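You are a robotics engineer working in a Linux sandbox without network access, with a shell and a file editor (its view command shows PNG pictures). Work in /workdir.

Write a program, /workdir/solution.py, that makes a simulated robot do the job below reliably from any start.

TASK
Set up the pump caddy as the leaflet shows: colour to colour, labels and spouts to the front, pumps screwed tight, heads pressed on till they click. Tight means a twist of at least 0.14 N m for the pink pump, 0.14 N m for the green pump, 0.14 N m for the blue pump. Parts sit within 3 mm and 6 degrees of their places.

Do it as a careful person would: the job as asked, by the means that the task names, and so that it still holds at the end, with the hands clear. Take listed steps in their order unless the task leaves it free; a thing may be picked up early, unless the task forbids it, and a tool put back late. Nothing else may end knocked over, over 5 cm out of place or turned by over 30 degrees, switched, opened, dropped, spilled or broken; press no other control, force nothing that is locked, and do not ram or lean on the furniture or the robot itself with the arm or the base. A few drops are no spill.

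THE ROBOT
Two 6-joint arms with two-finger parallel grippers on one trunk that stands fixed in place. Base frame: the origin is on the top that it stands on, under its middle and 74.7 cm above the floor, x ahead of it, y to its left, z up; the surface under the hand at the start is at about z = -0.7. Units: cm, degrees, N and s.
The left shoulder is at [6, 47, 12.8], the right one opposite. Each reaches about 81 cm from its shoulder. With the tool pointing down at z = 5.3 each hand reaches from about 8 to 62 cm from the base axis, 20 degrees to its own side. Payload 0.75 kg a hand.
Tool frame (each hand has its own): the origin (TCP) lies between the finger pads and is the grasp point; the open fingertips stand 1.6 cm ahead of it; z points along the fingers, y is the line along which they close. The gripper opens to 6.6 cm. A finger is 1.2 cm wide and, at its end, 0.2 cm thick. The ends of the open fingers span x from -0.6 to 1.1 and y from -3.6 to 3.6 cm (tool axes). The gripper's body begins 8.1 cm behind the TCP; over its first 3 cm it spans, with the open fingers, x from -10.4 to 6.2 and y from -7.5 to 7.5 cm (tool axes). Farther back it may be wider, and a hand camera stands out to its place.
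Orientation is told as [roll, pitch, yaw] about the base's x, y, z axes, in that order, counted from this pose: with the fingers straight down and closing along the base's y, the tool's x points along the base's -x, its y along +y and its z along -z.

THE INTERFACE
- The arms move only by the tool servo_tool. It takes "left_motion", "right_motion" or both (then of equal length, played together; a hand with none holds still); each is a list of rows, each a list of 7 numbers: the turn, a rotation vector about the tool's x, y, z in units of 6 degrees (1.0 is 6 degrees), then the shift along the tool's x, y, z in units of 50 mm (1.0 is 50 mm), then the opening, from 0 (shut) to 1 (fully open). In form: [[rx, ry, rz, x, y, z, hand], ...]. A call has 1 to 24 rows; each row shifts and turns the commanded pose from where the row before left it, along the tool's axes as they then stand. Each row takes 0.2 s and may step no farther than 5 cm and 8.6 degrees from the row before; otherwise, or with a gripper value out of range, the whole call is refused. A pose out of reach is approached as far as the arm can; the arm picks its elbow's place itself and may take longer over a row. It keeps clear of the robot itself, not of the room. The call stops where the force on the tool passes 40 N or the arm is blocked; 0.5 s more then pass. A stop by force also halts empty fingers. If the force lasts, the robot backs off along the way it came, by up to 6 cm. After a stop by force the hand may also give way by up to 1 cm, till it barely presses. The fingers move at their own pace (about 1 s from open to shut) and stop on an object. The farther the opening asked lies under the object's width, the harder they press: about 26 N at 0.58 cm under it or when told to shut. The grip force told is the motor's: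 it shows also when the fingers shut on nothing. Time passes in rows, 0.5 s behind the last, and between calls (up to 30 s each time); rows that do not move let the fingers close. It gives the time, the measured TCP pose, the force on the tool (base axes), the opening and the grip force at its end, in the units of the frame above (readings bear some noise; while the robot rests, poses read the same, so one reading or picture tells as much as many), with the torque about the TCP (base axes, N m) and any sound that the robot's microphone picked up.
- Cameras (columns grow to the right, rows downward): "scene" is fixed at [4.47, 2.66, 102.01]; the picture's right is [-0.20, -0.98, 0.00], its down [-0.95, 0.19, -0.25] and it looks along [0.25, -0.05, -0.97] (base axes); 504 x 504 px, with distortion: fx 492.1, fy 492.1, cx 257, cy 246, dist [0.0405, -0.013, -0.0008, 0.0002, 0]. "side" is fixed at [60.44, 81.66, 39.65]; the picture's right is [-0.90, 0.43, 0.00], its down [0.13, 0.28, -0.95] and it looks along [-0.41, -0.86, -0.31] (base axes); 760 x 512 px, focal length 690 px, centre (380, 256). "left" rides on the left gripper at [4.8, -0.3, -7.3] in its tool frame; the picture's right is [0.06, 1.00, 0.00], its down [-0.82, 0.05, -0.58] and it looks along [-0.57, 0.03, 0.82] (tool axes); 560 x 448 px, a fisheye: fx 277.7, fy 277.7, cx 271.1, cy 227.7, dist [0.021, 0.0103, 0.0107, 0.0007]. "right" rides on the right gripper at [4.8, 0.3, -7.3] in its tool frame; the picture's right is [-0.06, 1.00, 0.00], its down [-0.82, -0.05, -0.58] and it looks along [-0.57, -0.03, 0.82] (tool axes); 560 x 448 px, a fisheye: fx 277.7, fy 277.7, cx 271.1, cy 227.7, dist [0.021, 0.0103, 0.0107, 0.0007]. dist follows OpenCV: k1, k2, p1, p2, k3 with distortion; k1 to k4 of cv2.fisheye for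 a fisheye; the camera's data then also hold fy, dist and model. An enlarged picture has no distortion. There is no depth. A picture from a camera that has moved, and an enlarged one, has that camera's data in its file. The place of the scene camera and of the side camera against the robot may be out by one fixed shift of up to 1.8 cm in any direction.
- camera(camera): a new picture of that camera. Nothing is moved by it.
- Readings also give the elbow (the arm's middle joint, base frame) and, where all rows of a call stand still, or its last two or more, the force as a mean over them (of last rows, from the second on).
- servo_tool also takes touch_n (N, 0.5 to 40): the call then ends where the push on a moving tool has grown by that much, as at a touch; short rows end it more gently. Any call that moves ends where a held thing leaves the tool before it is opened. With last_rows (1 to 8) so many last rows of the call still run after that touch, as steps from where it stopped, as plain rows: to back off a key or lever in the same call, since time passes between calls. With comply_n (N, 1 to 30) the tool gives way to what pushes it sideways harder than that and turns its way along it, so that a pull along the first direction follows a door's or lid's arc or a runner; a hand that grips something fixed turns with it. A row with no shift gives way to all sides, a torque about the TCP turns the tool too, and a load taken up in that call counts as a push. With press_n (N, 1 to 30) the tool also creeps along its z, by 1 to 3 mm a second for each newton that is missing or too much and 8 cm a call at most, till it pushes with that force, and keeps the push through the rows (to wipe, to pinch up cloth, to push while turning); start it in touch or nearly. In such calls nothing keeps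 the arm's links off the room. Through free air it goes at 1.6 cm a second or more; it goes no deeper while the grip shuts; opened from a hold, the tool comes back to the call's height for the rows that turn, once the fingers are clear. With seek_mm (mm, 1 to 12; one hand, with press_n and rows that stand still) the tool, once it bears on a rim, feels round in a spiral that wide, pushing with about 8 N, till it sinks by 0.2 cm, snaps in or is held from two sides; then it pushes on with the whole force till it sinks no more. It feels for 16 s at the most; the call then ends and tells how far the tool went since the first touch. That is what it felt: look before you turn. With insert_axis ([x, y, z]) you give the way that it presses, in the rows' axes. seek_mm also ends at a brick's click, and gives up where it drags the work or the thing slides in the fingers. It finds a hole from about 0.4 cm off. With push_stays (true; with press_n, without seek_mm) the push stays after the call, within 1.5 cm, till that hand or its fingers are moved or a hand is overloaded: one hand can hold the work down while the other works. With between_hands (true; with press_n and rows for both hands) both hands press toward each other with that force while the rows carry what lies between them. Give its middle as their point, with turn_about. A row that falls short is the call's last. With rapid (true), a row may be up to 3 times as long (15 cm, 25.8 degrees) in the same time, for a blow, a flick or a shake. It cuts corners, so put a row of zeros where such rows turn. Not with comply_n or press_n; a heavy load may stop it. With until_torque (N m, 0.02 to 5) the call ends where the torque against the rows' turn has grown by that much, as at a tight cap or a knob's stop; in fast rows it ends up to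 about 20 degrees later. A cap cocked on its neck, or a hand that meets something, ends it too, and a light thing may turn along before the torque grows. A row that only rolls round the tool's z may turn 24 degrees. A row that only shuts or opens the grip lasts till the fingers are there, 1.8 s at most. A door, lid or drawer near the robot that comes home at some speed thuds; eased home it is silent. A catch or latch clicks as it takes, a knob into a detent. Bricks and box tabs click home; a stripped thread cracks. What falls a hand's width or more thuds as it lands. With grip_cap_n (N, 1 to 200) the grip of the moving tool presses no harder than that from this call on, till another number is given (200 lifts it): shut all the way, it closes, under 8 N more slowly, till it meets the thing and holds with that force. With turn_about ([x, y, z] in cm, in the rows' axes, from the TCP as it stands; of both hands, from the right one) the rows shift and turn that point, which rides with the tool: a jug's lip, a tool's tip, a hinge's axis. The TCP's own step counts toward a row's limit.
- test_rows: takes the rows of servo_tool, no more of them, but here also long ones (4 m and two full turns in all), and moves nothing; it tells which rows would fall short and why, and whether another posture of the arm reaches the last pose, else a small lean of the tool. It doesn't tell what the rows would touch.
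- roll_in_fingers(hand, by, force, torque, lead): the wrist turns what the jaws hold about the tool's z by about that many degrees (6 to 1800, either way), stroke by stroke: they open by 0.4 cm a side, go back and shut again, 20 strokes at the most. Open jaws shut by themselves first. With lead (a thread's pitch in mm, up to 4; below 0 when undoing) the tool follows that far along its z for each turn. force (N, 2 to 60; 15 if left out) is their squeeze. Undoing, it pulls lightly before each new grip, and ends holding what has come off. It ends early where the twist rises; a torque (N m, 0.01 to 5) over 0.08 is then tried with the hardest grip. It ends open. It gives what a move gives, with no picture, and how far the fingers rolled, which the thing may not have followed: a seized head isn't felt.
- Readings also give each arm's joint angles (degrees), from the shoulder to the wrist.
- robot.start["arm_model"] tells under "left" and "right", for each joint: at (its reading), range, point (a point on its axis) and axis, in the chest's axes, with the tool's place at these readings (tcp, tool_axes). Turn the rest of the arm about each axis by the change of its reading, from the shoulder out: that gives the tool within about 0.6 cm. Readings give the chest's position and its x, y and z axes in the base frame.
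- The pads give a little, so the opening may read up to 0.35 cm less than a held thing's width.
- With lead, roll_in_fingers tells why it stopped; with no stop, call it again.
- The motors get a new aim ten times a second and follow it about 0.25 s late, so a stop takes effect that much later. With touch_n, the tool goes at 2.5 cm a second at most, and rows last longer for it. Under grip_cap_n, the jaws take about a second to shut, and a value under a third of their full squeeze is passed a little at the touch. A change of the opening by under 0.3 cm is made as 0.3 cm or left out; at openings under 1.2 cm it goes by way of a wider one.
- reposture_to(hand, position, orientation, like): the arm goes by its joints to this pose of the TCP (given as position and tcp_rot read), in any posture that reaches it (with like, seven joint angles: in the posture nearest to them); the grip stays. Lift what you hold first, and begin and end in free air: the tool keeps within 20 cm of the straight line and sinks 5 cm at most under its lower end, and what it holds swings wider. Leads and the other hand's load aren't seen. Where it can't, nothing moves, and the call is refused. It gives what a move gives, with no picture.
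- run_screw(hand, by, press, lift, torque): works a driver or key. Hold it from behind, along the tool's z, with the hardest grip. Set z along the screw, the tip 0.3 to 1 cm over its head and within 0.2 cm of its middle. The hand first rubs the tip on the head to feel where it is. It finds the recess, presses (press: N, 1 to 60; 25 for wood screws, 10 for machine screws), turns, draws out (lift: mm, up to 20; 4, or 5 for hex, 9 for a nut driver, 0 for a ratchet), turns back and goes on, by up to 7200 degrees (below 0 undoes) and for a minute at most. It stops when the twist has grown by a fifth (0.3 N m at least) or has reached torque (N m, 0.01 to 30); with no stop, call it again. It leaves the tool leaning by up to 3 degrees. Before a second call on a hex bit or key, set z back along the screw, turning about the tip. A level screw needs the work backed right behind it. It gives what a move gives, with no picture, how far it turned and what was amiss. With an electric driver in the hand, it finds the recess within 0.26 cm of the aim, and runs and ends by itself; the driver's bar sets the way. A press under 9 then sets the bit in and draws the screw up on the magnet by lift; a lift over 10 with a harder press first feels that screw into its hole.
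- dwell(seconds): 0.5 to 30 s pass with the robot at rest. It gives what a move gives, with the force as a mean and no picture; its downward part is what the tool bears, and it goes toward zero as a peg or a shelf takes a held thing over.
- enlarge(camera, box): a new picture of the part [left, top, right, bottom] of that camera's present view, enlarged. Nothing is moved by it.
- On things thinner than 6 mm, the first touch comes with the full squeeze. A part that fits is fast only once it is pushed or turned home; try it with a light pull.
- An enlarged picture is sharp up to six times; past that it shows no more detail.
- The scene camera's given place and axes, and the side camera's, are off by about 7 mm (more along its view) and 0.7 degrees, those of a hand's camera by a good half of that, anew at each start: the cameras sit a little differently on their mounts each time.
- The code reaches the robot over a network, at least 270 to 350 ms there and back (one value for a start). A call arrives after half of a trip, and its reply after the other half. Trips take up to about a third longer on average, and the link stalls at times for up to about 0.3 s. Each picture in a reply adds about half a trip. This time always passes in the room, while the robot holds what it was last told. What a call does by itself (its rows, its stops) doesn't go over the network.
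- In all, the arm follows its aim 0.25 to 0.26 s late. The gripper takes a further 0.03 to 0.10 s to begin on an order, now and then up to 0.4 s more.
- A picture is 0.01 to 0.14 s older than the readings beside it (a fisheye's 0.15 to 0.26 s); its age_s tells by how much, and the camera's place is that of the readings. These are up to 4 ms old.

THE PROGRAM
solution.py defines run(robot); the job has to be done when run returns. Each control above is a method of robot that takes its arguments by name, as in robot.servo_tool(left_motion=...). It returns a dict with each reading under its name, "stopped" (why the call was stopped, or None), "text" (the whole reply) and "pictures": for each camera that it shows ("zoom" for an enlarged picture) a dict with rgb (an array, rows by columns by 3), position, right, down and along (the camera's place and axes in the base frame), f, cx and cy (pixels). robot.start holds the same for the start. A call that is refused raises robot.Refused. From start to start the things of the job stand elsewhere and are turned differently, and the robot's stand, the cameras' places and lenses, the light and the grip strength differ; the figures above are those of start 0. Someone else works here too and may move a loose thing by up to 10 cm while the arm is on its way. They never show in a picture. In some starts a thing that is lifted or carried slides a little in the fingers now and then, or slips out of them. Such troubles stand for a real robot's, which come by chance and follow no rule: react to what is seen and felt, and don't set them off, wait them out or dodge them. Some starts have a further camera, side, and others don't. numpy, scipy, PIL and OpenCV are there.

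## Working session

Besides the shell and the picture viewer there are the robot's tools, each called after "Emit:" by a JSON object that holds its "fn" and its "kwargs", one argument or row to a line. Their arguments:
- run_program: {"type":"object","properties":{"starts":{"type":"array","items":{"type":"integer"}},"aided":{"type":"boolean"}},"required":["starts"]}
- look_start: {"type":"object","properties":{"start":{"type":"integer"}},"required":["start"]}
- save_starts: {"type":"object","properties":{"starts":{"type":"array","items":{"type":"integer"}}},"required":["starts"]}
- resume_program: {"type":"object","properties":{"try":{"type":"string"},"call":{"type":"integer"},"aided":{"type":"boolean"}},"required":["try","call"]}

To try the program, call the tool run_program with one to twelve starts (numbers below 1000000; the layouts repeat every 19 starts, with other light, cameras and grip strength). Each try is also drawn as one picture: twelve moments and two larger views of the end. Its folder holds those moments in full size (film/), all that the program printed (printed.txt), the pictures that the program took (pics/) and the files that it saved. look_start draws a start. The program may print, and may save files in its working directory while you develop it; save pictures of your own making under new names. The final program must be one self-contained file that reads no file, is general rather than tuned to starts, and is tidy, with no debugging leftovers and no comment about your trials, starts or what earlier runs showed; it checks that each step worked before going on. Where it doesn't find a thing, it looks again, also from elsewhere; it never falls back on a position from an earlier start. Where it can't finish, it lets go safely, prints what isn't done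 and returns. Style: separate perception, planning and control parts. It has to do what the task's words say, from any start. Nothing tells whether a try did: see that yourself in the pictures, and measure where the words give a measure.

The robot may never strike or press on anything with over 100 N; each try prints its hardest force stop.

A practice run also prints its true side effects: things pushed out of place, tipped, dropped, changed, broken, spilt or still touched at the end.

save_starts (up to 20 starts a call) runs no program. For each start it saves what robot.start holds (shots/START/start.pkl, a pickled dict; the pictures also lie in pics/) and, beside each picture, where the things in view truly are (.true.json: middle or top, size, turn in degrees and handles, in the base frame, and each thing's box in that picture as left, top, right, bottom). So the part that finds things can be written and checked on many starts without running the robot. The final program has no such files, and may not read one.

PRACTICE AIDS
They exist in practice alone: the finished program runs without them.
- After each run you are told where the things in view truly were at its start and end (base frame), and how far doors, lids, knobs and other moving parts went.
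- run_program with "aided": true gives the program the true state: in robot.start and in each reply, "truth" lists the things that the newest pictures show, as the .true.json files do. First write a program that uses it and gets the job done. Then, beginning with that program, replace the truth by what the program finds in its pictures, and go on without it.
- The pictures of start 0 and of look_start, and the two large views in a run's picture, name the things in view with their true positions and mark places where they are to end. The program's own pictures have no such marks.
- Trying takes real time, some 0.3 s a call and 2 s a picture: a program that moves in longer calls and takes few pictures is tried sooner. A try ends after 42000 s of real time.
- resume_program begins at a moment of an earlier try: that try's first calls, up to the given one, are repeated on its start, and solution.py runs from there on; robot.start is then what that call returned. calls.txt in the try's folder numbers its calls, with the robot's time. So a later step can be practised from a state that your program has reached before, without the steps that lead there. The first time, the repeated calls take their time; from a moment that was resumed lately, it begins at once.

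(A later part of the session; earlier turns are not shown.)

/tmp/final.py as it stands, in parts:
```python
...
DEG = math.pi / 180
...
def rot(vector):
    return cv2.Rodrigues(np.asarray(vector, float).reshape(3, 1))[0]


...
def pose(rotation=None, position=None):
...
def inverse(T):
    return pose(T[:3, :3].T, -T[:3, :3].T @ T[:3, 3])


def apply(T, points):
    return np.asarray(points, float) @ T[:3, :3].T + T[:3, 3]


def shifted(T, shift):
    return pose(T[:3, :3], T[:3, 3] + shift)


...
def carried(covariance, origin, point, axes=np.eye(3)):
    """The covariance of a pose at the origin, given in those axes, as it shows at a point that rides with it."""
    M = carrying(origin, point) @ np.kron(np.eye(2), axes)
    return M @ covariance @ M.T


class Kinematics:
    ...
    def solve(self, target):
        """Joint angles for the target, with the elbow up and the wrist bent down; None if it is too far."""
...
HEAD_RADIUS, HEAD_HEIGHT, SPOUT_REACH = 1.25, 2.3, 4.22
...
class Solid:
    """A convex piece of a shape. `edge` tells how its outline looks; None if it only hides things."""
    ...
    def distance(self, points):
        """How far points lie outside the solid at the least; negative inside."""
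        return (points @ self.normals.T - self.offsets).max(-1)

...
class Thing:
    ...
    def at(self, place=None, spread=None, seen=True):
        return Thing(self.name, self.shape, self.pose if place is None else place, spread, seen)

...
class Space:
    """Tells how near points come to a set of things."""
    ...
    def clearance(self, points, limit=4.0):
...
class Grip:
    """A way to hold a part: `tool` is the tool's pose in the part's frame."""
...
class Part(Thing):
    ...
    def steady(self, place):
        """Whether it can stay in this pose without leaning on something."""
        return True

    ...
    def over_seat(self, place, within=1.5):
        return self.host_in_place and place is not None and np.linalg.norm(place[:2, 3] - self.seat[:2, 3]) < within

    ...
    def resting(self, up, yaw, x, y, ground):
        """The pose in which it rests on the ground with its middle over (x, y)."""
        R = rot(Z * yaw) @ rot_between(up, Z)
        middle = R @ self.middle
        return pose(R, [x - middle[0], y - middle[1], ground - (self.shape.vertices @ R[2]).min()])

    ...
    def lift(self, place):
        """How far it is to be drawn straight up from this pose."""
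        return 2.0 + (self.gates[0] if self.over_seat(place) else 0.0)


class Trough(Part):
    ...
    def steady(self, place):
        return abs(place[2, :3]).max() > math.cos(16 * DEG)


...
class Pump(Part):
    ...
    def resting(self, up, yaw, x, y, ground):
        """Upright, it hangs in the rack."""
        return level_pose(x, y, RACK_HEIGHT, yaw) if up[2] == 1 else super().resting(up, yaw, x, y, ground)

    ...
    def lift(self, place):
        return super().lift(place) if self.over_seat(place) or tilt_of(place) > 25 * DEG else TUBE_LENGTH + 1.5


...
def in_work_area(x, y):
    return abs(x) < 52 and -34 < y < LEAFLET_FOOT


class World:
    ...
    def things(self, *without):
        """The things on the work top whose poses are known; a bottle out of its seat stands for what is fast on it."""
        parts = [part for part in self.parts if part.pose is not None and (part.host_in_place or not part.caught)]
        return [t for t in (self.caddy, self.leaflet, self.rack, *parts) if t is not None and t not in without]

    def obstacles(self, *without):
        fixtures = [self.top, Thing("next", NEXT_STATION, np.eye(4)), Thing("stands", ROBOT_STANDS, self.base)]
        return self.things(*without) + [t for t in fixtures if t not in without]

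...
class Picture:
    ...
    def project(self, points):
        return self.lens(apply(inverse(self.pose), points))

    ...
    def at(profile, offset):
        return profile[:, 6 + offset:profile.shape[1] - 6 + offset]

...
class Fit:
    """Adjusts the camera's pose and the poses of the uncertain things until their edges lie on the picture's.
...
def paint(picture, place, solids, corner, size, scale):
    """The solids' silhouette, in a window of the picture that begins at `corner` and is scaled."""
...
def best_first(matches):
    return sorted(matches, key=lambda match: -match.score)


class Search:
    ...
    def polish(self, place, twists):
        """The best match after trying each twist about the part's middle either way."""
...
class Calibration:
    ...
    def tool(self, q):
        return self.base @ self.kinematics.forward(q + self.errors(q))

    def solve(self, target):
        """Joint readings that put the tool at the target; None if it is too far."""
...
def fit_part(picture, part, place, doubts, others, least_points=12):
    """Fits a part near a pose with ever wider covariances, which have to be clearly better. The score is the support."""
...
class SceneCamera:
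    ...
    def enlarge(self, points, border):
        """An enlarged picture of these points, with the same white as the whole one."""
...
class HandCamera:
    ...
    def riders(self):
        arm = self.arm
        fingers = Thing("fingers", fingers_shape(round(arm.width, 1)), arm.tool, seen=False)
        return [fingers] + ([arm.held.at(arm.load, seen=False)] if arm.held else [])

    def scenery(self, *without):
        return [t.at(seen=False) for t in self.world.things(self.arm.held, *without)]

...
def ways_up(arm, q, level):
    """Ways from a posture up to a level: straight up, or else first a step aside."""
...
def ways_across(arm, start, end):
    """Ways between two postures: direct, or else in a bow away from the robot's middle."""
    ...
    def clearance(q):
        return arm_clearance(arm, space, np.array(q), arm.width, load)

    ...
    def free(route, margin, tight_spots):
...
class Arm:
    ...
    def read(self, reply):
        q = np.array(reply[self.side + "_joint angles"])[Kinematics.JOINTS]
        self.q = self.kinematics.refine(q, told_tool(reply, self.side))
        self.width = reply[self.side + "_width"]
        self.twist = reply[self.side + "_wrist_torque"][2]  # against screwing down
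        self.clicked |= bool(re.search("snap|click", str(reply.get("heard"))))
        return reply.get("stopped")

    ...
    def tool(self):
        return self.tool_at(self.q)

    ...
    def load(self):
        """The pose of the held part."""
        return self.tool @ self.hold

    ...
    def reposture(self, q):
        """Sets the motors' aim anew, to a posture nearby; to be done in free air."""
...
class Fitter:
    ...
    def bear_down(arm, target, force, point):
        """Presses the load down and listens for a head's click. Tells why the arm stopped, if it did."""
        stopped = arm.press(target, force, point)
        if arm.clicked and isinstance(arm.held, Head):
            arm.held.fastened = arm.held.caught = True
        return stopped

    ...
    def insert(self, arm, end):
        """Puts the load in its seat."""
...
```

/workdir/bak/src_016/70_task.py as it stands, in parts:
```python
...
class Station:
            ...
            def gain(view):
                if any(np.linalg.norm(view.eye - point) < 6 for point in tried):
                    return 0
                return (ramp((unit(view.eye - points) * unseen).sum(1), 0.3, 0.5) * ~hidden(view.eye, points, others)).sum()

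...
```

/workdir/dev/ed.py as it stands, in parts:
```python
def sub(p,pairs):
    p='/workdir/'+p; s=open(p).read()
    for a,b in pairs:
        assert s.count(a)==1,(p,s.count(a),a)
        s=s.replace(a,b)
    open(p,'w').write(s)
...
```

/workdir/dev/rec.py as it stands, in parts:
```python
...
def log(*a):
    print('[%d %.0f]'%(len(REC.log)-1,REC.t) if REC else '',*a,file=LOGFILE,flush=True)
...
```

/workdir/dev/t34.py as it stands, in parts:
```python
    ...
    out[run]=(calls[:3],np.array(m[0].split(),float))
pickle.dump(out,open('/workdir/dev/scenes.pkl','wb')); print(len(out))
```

```bash
cd /workdir && cp -r src bak/src_025pre && python3 - <<'E'
import glob
for p in sorted(glob.glob('src/*.py')):
    L=open(p).read().split('\n')
    last=-9
    for i,l in enumerate(L):
        if len(l)>120 and 'log(' not in l:
            print('---',p,i+1)
            for k in range(max(i-1,last+1),i+2): print(L[k])
            last=i+1
E
sed -n 35,60p src/20_models.py; grep -n "distance" src/*.py | head -20; sed -n 5,16p src/32_search.py; grep -n "wrap(" src/*.py
```

```text
--- src/10_geometry.py 125
        self.wrist_in_tool = apply(inverse(self.tool), wrist)
        self.roll = np.eye(6)[5] * np.sign(self.axes[5] @ self.tool[:3, 2])  # the joints' turn that rolls the tool by a degree

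--- src/20_models.py 145
                  Solid(lathe((1.16, BOTTLE_SHOULDER), (1.16, 10.2), (1.1, BOTTLE_HEIGHT)), colour),
                  *[Solid(s.vertices + Z * z, s.edge) for shape, z in toppings for s in shape.solids if s.middle[2] > 0]],
                 ([] if topped else [Mark(ring(0.875, BOTTLE_HEIGHT), Z, "dark")]) + ([label] if labelled else []))
--- src/25_parts.py 85
        return [rot(Z * turn) @ rot(X * tilt) @ Z for tilt in np.linspace(0, math.pi, 9)
                for turn in np.linspace(0, self.period, max(1, round(2.5 * self.period * math.sin(tilt))), endpoint=False)]

--- src/25_parts.py 125
        if self.seated:
            offset = np.clip((place - self.seat)[:3, 3], [-self.play, -self.play, 0], [self.play, self.play, 2 * self.proud])
            self.pose = level_pose(*self.seat[:3, 3] + offset, yaw_of(place))
--- src/25_parts.py 190
        normals = np.array([self.pose[:3, :3] @ rot(Z * k * math.pi / 2) @ -Y
                            for k in ([0] if self.label_known else np.flatnonzero(self.sides >= min(0, self.sides.max())))])
        points = apply(self.pose, LABEL_HEIGHT * Z) + normals * BOTTLE_WIDTH / 2
--- src/25_parts.py 250
             for side in (90, 270) for off in (0, -18, 18, -35, 35) for lean in (0, -15, -30, -45, 15, 30, 45)]
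    pressing_grips = [Grip([0, 0, 1.75], side + off, lean, [0.2, 0, 0.8], 2 * HEAD_RADIUS, cost + (off / 40) ** 2 + abs(lean) / 3)
                      for side, cost in ((90, 0.4), (270, 0.0)) for off in (0, -18, 18, -35, 35) for lean in (0, -8, 8, -15, 15)]
--- src/25_parts.py 251

--- src/25_parts.py 334
            return False
        return lowest < max(grounds) + 0.6 and part.steady(place) or Space(self.obstacles(part, self.top)).clearance(points) < 0.5

--- src/30_vision.py 246
        world = apply(thing.pose, points)
        across = (self.picture.project(world[None] + np.vstack([np.zeros(3), 1e-3 * np.eye(3)])[:, None]) * normals).sum(-1)
        gradient = (across[1:] - across[0]).T / 1e-3
--- src/32_search.py 125
        period = part.period if abs(up[2]) == 1 else part.FULL_TURN
        return [self.match(part.resting(up, yaw, x, y, ground), play) for yaw in np.arange(0, max(period, 0.1), 15 * DEG)]

--- src/32_search.py 145
            tried = self.trials(centre, up, self.world.surface(x, y), np.minimum(np.ptp(pixels, axis=0) // 2 + 2, 60))
            fitting = [match for match in tried if match.score > 0.3 and in_work_area(*apply(match.place, part.middle)[:2])]
            found += [self.polish(match.place, [np.r_[0, 0, 0, Z * step * DEG] for step in (6, 2.5)])
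--- src/32_search.py 157
        twists = np.vstack([np.r_[nearer, 0, 0, 0], np.c_[np.zeros((3, 3)), np.eye(3) * 8 * DEG]])
        return best_first([self.polish(match.place, np.vstack([twists, twists / 2])) for match in best_first(tried)[:30]])

--- src/40_sight.py 19
def fit_part(picture, part, place, doubts, others, least_points=12):
    """Fits a part near a pose with ever wider covariances, which have to be clearly better. The score is the support."""
    best, best_worth = None, -math.inf
--- src/40_sight.py 24
            break
        fit = Fit(picture, [part.at(place, doubt)] + [t.at(seen=False) for t in others if t.name != part.name], spacing=4.0)
        support = fit.support[part.name] if fit.count[part.name] > least_points else 0.0
--- src/40_sight.py 142
        for place in [caddy.pose] + [place for place, _ in caddy_guesses(self.picture, world.base[:3, 3])[:3]]:
            contents = [part.at(place @ inverse(caddy.pose) @ part.pose) for part in world.parts if part.over_seat(part.pose)]
            doubts = [spread([shift, shift, 0.01], [0.01, 0.01, 4 * shift]) for shift in (0.2, 1.0)]
--- src/40_sight.py 144
            support, found = fit_part(self.enlarge(apply(place, caddy.shape.vertices), 3), caddy, place, doubts, contents)
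            if abs(apply(found, caddy.shape.vertices) - apply(caddy.pose, caddy.shape.vertices)).max() < 0.4 and support > 0.4:
--- src/40_sight.py 145
                return
--- src/40_sight.py 166
        if not self.first_picture:
            covered = sum(paint(picture, t.pose, t.shape.solids, 0, picture.size, 1.0) for t in world.things(world.caddy))
            self.first_picture, self.first_bare = picture, cv2.dilate(covered, np.ones((9, 9))) == 0
--- src/40_sight.py 246
        seen_from = carried(self.doubt, self.picture.pose[:3, 3], place[:3, 3])
        return fit_part(self.picture, part, place, [doubt + seen_from for doubt in doubts], self.scenery() + self.riders())

--- src/40_sight.py 299
            tool, load = arm.tool, arm.load
            doubts = [carried(doubt, tool[:3, 3], load[:3, 3], tool[:3, :3]) for doubt in (self.HELD_FAST, self.SLIPPED)]
            support, found = fit_part(self.picture, arm.held, load, doubts, self.scenery() + self.riders(), 36)
--- src/50_planning.py 82
def plan_route(arm, world, goal, margin=2.0):
    """Postures between which the joints can move evenly to the goal without touching anything; None if there are none."""
    space = Space(world.obstacles(arm.held))
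--- src/50_planning.py 113
        for level in levels:
            up, down = (next((way for way in itertools.islice(ways_up(arm, q, level), count) if free(way, needed, ends)), None)
                        for q in (arm.q, goal))
--- src/50_planning.py 115
            for across in itertools.islice(ways_across(arm, up[-1], down[-1]), None if far else 1) if up and down else ():
                if free(across, needed, [] if far and arm.held else ends):
--- src/50_planning.py 199
                points = apply(place, part.shape.skin)
                room = min(space.clearance(points), np.linalg.norm(points[:, :2] - self.world.base[:2, 3], axis=1).min() - 9)
                if room > 2.0 and abs(points[:, 1] - BOARD_FRONT).min() > 1.0:
--- src/50_planning.py 209
        arm, part = copy.copy(leg.arm), self.part
        arm.q, goal = (arm.solve(shifted(place @ leg.grip.tool, Z * part.lift(place))) for place in (leg.start, leg.end))
        arm.held, arm.hold, arm.width = part, inverse(leg.grip.tool), leg.grip.width
--- src/50_planning.py 294
    """The view that gains most, away from those already taken; None if there is none worth taking."""
    gains = [(gain(view.eye), view) for view in views if all(np.linalg.norm(view.eye - other.eye) > 7 for other in taken)]
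    worth = [(gained - 0.3 * view.cost, view) for gained, view in gains if gained > 0.5]
--- src/60_control.py 186
        if self.q[2] < self.STRETCHED < route[0][2]:  # led by rows, a straight elbow might fold the wrong way
            self.reposture(self.q + (route[0] - self.q) * min(1.0, (self.STRETCHED + 10 - self.q[2]) / (route[0] - self.q)[2]))
        elif self.aim_age > self.CALLS_PER_RESET:
--- src/70_task.py 64
                break
            view = max(views, key=lambda view: min([np.linalg.norm(view.posture - q) for q in used] + [90]) - 30 * view.cost)
            used.append(view.posture)
--- src/70_task.py 132
        self.survey()
        others = [other for other in self.world.parts if other.seated and other.host is self.world.caddy and other is not part]
        if others:
--- src/70_task.py 336
            if found is not None:
                part.host.pose = shifted(part.host.pose, np.clip((found - part.host.pose)[:3, 3], -0.2, 0.2) * [1, 1, 0])
        end = part.seat @ turn
--- src/70_task.py 355
        for force in self.CLICK_FORCES:
            if arm.held.fastened or arm.tool[2, 3] < home[2, 3] - 0.45 or self.bear_down(arm, home, force, arm.hold[:3, 3]):
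                return
    def __init__(self, vertices, edge=None, weight=1.0):
        self.vertices, self.edge, self.weight = np.asarray(vertices, float), edge, weight
        self.middle = self.vertices.mean(0)
        self.radius = np.linalg.norm(self.vertices - self.middle, axis=1).max()
        few = len(self.vertices) <= 24
        self.normals = np.unique(ConvexHull(self.vertices).equations[:, :3].round(6), axis=0) if few \
            else SUPPORT_DIRECTIONS
        self.offsets = (self.vertices @ self.normals.T).max(0)

    def crossing(self, eye, rays, margin):
        """Where lines from the eye enter and leave the solid grown by margin, in lengths of their rays."""
        rate = rays @ self.normals.T
        with np.errstate(divide="ignore", invalid="ignore"):
            t = (self.offsets + margin - self.normals @ eye) / np.where(rate == 0, 1e-12, rate)
        return np.where(rate < 0, t, -np.inf).max(1), np.where(rate >= 0, t, np.inf).min(1)

    def distance(self, points):
        """How far points lie outside the solid at the least; negative inside."""
        return (points @ self.normals.T - self.offsets).max(-1)

    def skin(self, spacing):
        """Points all over the surface, about `spacing` apart."""
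        points = [self.vertices]
        for a, b, c in self.vertices[ConvexHull(self.vertices).simplices]:
            n = math.ceil(2 * max(np.linalg.norm(b - a), np.linalg.norm(c - a), np.linalg.norm(c - b)) / spacing)
            i, j = np.nonzero(np.add.outer(np.arange(n + 1), np.arange(n + 1)) <= n)
src/00_head.py:25:from scipy.spatial.distance import cdist
src/20_models.py:51:    def distance(self, points):
src/32_search.py:71:        distance = picture.pose[2, 3]
src/32_search.py:72:        self.scale = min(self.PIXELS_PER_CM * distance / picture.f[0], 2.0)
src/32_search.py:73:        self.rim = max(2, round(self.RIM * self.scale * picture.f[0] / distance))
src/50_planning.py:65:    for distance, turn in itertools.product((7, 13), (0, 45, -45, 80, -80, 110, -110)):
src/50_planning.py:66:        aside = arm.solve(shifted(tool, rot(Z * turn * DEG) @ inward * distance))
src/50_planning.py:75:    for distance in (6, 14, 24):
src/50_planning.py:76:        middle = arm.solve(shifted(tool, ahead * distance))
src/50_planning.py:129:def backed(tool, distance):
src/50_planning.py:130:    return tool @ pose(position=-Z * distance)
src/50_planning.py:133:def stand_off(arm, tool, distance):
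src/50_planning.py:137:        leant = nudged(backed(tool, distance), np.r_[0, 0, 0, axis * lean * DEG])
src/50_planning.py:267:def aimed_view(arm, target, azimuth, slope, distance):
src/50_planning.py:270:    eye = target + distance * (outward * math.sin(slope) + Z * math.cos(slope))
src/50_planning.py:281:def plan_views(arms, world, target, slopes, distance, margin=2.5):
src/50_planning.py:285:        tool = aimed_view(arm, target, azimuth, slope * DEG, distance)
src/70_task.py:60:            slopes, distance, margin = ((15, 30), 27, 3.9) if first else ((10, 28, 45, 60), 21, 2.5)
src/70_task.py:61:            views = plan_views([arm], self.world, CADDY_SIZE * Z, slopes, distance, margin)
src/70_task.py:83:    def look_round(self, target, slopes, distance, count, gain=lambda eye: 1.0):
# ======================================================================================

def blobs(layer):
    """The pixels of each connected patch of a layer."""
    count, labels, boxes, _ = cv2.connectedComponentsWithStats((layer > 0.4).astype(np.uint8))
    return [np.argwhere(labels[y:y + h, x:x + w] == k)[:, ::-1] + [x, y]
            for k, (x, y, w, h, area) in enumerate(boxes) if k and area >= 6]


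def caddy_guesses(picture, robot_at):
    """Poses that the caddy may have, facing the robot, each with its colours' order: three colour strips in a row."""
    strips = []
src/10_geometry.py:73:def wrap(angle, period=2 * math.pi):
src/25_parts.py:102:        return not self.period or min(abs(wrap(yaw - turn)) for turn in self.turns) < 4.5 * DEG
```

```bash
cd /workdir && cat > /tmp/e_tidy.py <<'E'
import sys; sys.path.insert(0,'/workdir/dev')
from ed import sub
sub('src/10_geometry.py',[
("""        self.roll = np.eye(6)[5] * np.sign(self.axes[5] @ self.tool[:3, 2])  # the joints' turn that rolls the tool by a degree""",
 """        self.roll = np.eye(6)[5] * np.sign(self.axes[5] @ self.tool[:3, 2])  # rolls the tool by one degree"""),
("""def wrap(angle, period=2 * math.pi):
    return (angle + period / 2) % period - period / 2""","""def wrap(angle):
    return (angle + math.pi) % (2 * math.pi) - math.pi"""),
])
sub('src/20_models.py',[
("""                  *[Solid(s.vertices + Z * z, s.edge) for shape, z in toppings for s in shape.solids if s.middle[2] > 0]],""",
"""                  *[Solid(solid.vertices + Z * z, solid.edge)
                    for shape, z in toppings for solid in shape.solids if solid.middle[2] > 0]],"""),
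('''    def distance(self, points):
        """How far points lie outside the solid at the least; negative inside."""
        return (points @ self.normals.T - self.offsets).max(-1)

''',''),
])
sub('src/25_parts.py',[
("""                for turn in np.linspace(0, self.period, max(1, round(2.5 * self.period * math.sin(tilt))), endpoint=False)]""",
"""                for count in [max(1, round(2.5 * self.period * math.sin(tilt)))]
                for turn in np.linspace(0, self.period, count, endpoint=False)]"""),
("""            offset = np.clip((place - self.seat)[:3, 3], [-self.play, -self.play, 0], [self.play, self.play, 2 * self.proud])""",
"""            least, most = [-self.play, -self.play, 0], [self.play, self.play, 2 * self.proud]
            offset = np.clip((place - self.seat)[:3, 3], least, most)"""),
("""        normals = np.array([self.pose[:3, :3] @ rot(Z * k * math.pi / 2) @ -Y
                            for k in ([0] if self.label_known else np.flatnonzero(self.sides >= min(0, self.sides.max())))])""",
"""        sides = [0] if self.label_known else np.flatnonzero(self.sides >= min(0, self.sides.max()))
        normals = np.array([self.pose[:3, :3] @ rot(Z * side * math.pi / 2) @ -Y for side in sides])"""),
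("""    pressing_grips = [Grip([0, 0, 1.75], side + off, lean, [0.2, 0, 0.8], 2 * HEAD_RADIUS, cost + (off / 40) ** 2 + abs(lean) / 3)
                      for side, cost in ((90, 0.4), (270, 0.0)) for off in (0, -18, 18, -35, 35) for lean in (0, -8, 8, -15, 15)]""",
"""    pressing_grips = [Grip([0, 0, 1.75], side + off, lean, [0.2, 0, 0.8], 2 * HEAD_RADIUS,
                           cost + (off / 40) ** 2 + abs(lean) / 3)
                      for side, cost in ((90, 0.4), (270, 0.0))
                      for off in (0, -18, 18, -35, 35) for lean in (0, -8, 8, -15, 15)]"""),
("""        return lowest < max(grounds) + 0.6 and part.steady(place) or Space(self.obstacles(part, self.top)).clearance(points) < 0.5""",
"""        return (lowest < max(grounds) + 0.6 and part.steady(place)
                or Space(self.obstacles(part, self.top)).clearance(points) < 0.5)"""),
])
sub('src/30_vision.py',[
("""        across = (self.picture.project(world[None] + np.vstack([np.zeros(3), 1e-3 * np.eye(3)])[:, None]) * normals).sum(-1)""",
"""        stepped = world[None] + np.vstack([np.zeros(3), 1e-3 * np.eye(3)])[:, None]
        across = (self.picture.project(stepped) * normals).sum(-1)"""),
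])
sub('src/32_search.py',[
("    count, labels, boxes, _ = cv2","    _, labels, boxes, _ = cv2"),
("""        return [self.match(part.resting(up, yaw, x, y, ground), play) for yaw in np.arange(0, max(period, 0.1), 15 * DEG)]""",
"""        return [self.match(part.resting(up, yaw, x, y, ground), play)
                for yaw in np.arange(0, max(period, 0.1), 15 * DEG)]"""),
("""            fitting = [match for match in tried if match.score > 0.3 and in_work_area(*apply(match.place, part.middle)[:2])]""",
"""            fitting = [match for match in tried
                       if match.score > 0.3 and in_work_area(*apply(match.place, part.middle)[:2])]"""),
("""        return best_first([self.polish(match.place, np.vstack([twists, twists / 2])) for match in best_first(tried)[:30]])""",
"""        return best_first([self.polish(match.place, np.vstack([twists, twists / 2]))
                           for match in best_first(tried)[:30]])"""),
])
sub('src/40_sight.py',[
('''    """Fits a part near a pose with ever wider covariances, which have to be clearly better. The score is the support."""''',
'''    """Fits a part near a pose with ever wider covariances; a wider one has to give clearly more support."""'''),
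("""        fit = Fit(picture, [part.at(place, doubt)] + [t.at(seen=False) for t in others if t.name != part.name], spacing=4.0)""",
"""        things = [part.at(place, doubt)] + [other.at(seen=False) for other in others if other.name != part.name]
        fit = Fit(picture, things, spacing=4.0)"""),
("""            contents = [part.at(place @ inverse(caddy.pose) @ part.pose) for part in world.parts if part.over_seat(part.pose)]""",
"""            contents = [part.at(place @ inverse(caddy.pose) @ part.pose)
                        for part in world.parts if part.over_seat(part.pose)]"""),
("""            support, found = fit_part(self.enlarge(apply(place, caddy.shape.vertices), 3), caddy, place, doubts, contents)
            if abs(apply(found, caddy.shape.vertices) - apply(caddy.pose, caddy.shape.vertices)).max() < 0.4 and support > 0.4:""",
"""            corners = caddy.shape.vertices
            support, found = fit_part(self.enlarge(apply(place, corners), 3), caddy, place, doubts, contents)
            if abs(apply(found, corners) - apply(caddy.pose, corners)).max() < 0.4 and support > 0.4:"""),
("""            covered = sum(paint(picture, t.pose, t.shape.solids, 0, picture.size, 1.0) for t in world.things(world.caddy))""",
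"""            covered = sum(paint(picture, thing.pose, thing.shape.solids, 0, picture.size, 1.0)
                          for thing in world.things(world.caddy))"""),
("""        return fit_part(self.picture, part, place, [doubt + seen_from for doubt in doubts], self.scenery() + self.riders())""",
"""        doubts = [doubt + seen_from for doubt in doubts]
        return fit_part(self.picture, part, place, doubts, self.scenery() + self.riders())"""),
("""            doubts = [carried(doubt, tool[:3, 3], load[:3, 3], tool[:3, :3]) for doubt in (self.HELD_FAST, self.SLIPPED)]""",
"""            doubts = [carried(doubt, tool[:3, 3], load[:3, 3], tool[:3, :3])
                      for doubt in (self.HELD_FAST, self.SLIPPED)]"""),
])
sub('src/50_planning.py',[
('''    """Postures between which the joints can move evenly to the goal without touching anything; None if there are none."""''',
'''    """Postures between which the joints can move evenly to the goal without touching anything, or None."""'''),
("""            up, down = (next((way for way in itertools.islice(ways_up(arm, q, level), count) if free(way, needed, ends)), None)
                        for q in (arm.q, goal))
            for across in itertools.islice(ways_across(arm, up[-1], down[-1]), None if far else 1) if up and down else ():
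""","""            up, down = (next((way for way in itertools.islice(ways_up(arm, q, level), count)
                              if free(way, needed, ends)), None) for q in (arm.q, goal))
            if not (up and down):
                continue
            for across in itertools.islice(ways_across(arm, up[-1], down[-1]), None if far else 1):
"""),
("""                room = min(space.clearance(points), np.linalg.norm(points[:, :2] - self.world.base[:2, 3], axis=1).min() - 9)""",
"""                from_trunk = np.linalg.norm(points[:, :2] - self.world.base[:2, 3], axis=1).min() - 9
                room = min(space.clearance(points), from_trunk)"""),
("""        arm.q, goal = (arm.solve(shifted(place @ leg.grip.tool, Z * part.lift(place))) for place in (leg.start, leg.end))""",
"""        arm.q, goal = (arm.solve(shifted(place @ leg.grip.tool, Z * part.lift(place)))
                       for place in (leg.start, leg.end))"""),
("""    gains = [(gain(view.eye), view) for view in views if all(np.linalg.norm(view.eye - other.eye) > 7 for other in taken)]""",
"""    gains = [(gain(view.eye), view)
             for view in views if all(np.linalg.norm(view.eye - other.eye) > 7 for other in taken)]"""),
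])
sub('src/60_control.py',[
("""            self.reposture(self.q + (route[0] - self.q) * min(1.0, (self.STRETCHED + 10 - self.q[2]) / (route[0] - self.q)[2]))""",
"""            step = route[0] - self.q
            self.reposture(self.q + step * min(1.0, (self.STRETCHED + 10 - self.q[2]) / step[2]))"""),
])
sub('src/70_task.py',[
("""            view = max(views, key=lambda view: min([np.linalg.norm(view.posture - q) for q in used] + [90]) - 30 * view.cost)""",
"""            view = max(views, key=lambda v: min([np.linalg.norm(v.posture - q) for q in used] + [90]) - 30 * v.cost)"""),
("""        others = [other for other in self.world.parts if other.seated and other.host is self.world.caddy and other is not part]""",
"""        others = [other for other in self.world.parts
                  if other.seated and other.host is self.world.caddy and other is not part]"""),
("""                part.host.pose = shifted(part.host.pose, np.clip((found - part.host.pose)[:3, 3], -0.2, 0.2) * [1, 1, 0])""",
"""                offset = np.clip((found - part.host.pose)[:3, 3], -0.2, 0.2)
                part.host.pose = shifted(part.host.pose, offset * [1, 1, 0])"""),
("""            if arm.held.fastened or arm.tool[2, 3] < home[2, 3] - 0.45 or self.bear_down(arm, home, force, arm.hold[:3, 3]):""",
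"""            too_deep = arm.tool[2, 3] < home[2, 3] - 0.45
            if arm.held.fastened or too_deep or self.bear_down(arm, home, force, arm.hold[:3, 3]):"""),
])
E
python3 /tmp/e_tidy.py && python3 dev/final.py /tmp/final.py && sed -n 100,126p src/50_planning.py && sed -n 180,195p src/60_control.py && sed -n 184,200p src/25_parts.py
```

```text
lines 2647 leftovers []
long []
unused ['_']
 unused in turn_told_by {'points'}
 unused in steady {'place'}
 unused in shows_to {'others', 'eye'}
 unused in look_round {'eye'}
                if clearance(tuple(q)) < needed:
                    return False
        return True

    # A load is carried low, so that it cannot fall far. Else the hand goes over the tallest part, wherever that is.
    far = np.linalg.norm((ends[0][0] - ends[1][0])[:2]) > 9
    levels = np.arange(min(point[2] for point, _ in ends), 42, 1.5 if arm.held else 3.0)
    if far and (not arm.held or any(part.pose is None for part in world.parts)):
        points = finger_points(arm.width) if load is None else load
        high = SAFE_LEVEL - min((points @ arm.tool_at(q)[2, :3]).min() for q in (arm.q, goal))
        levels = np.r_[np.arange(high, 42, 3.0), levels[levels < high][::-1]]
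    for needed, count in ((margin, 1), (margin, None), (0.55 * margin, None)):
        for level in levels:
            up, down = (next((way for way in itertools.islice(ways_up(arm, q, level), count)
                              if free(way, needed, ends)), None) for q in (arm.q, goal))
            if not (up and down):
                continue
            for across in itertools.islice(ways_across(arm, up[-1], down[-1]), None if far else 1):
                if free(across, needed, [] if far and arm.held else ends):
                    route = up + across + down[::-1]
                    return [q for last, q in zip(route, route[1:]) if q is not last]
    return None


Leg = collections.namedtuple("Leg", "arm grip start end cost final")  # an arm takes a part at `start` to `end`


            self.friction.learn(ways, self.torques(self.q), aims[-1] - self.q, abs(self.q - start).max())
        return stopped

    def travel(self, route):
        """Moves the joints evenly from posture to posture, easing off at each."""
        if self.q[2] < self.STRETCHED < route[0][2]:  # led by rows, a straight elbow might fold the wrong way
            step = route[0] - self.q
            self.reposture(self.q + step * min(1.0, (self.STRETCHED + 10 - self.q[2]) / step[2]))
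        elif self.aim_age > self.CALLS_PER_RESET:
            self.reposture(self.q)
        path, last, pace = [], self.q, 0.7 if self.held else 0.95
        for q in route:
            shift, turn = stride(self, last, q)
            rows = max(shift / self.ROW_SHIFT, turn / self.ROW_TURN) / pace
            speeds = np.minimum(np.minimum(np.arange(1, rows + 3), np.arange(1, rows + 3)[::-1]), 2.5)
            path += [last + (q - last) * share for share in np.cumsum(speeds) / speeds.sum()]

    @property
    def ready_to_seat(self):
        return self.label_known

    def shows_to(self, eye, others):
        """Counts the sides that may bear the label."""
        sides = [0] if self.label_known else np.flatnonzero(self.sides >= min(0, self.sides.max()))
        normals = np.array([self.pose[:3, :3] @ rot(Z * side * math.pi / 2) @ -Y for side in sides])
        points = apply(self.pose, LABEL_HEIGHT * Z) + normals * BOTTLE_WIDTH / 2
        return (ramp((unit(eye - points) * normals).sum(1), 0.3, 0.5) * ~hidden(eye, points, others)).sum()

    def note(self, place):
        super().note(place)
        self.reshape()

    def lose(self):
```

```bash
cd /workdir && python3 dev/final.py | head -3 && python3 -c "
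import importlib.util
s=importlib.util.spec_from_file_location('s','solution.py');m=importlib.util.module_from_spec(s);s.loader.exec_module(m);print(m.run)" && cp solution.py bak/solution_025.py
```

```text
lines 2647 leftovers []
long []
unused ['_']
<function run at 0x7fa519ac7420>
```

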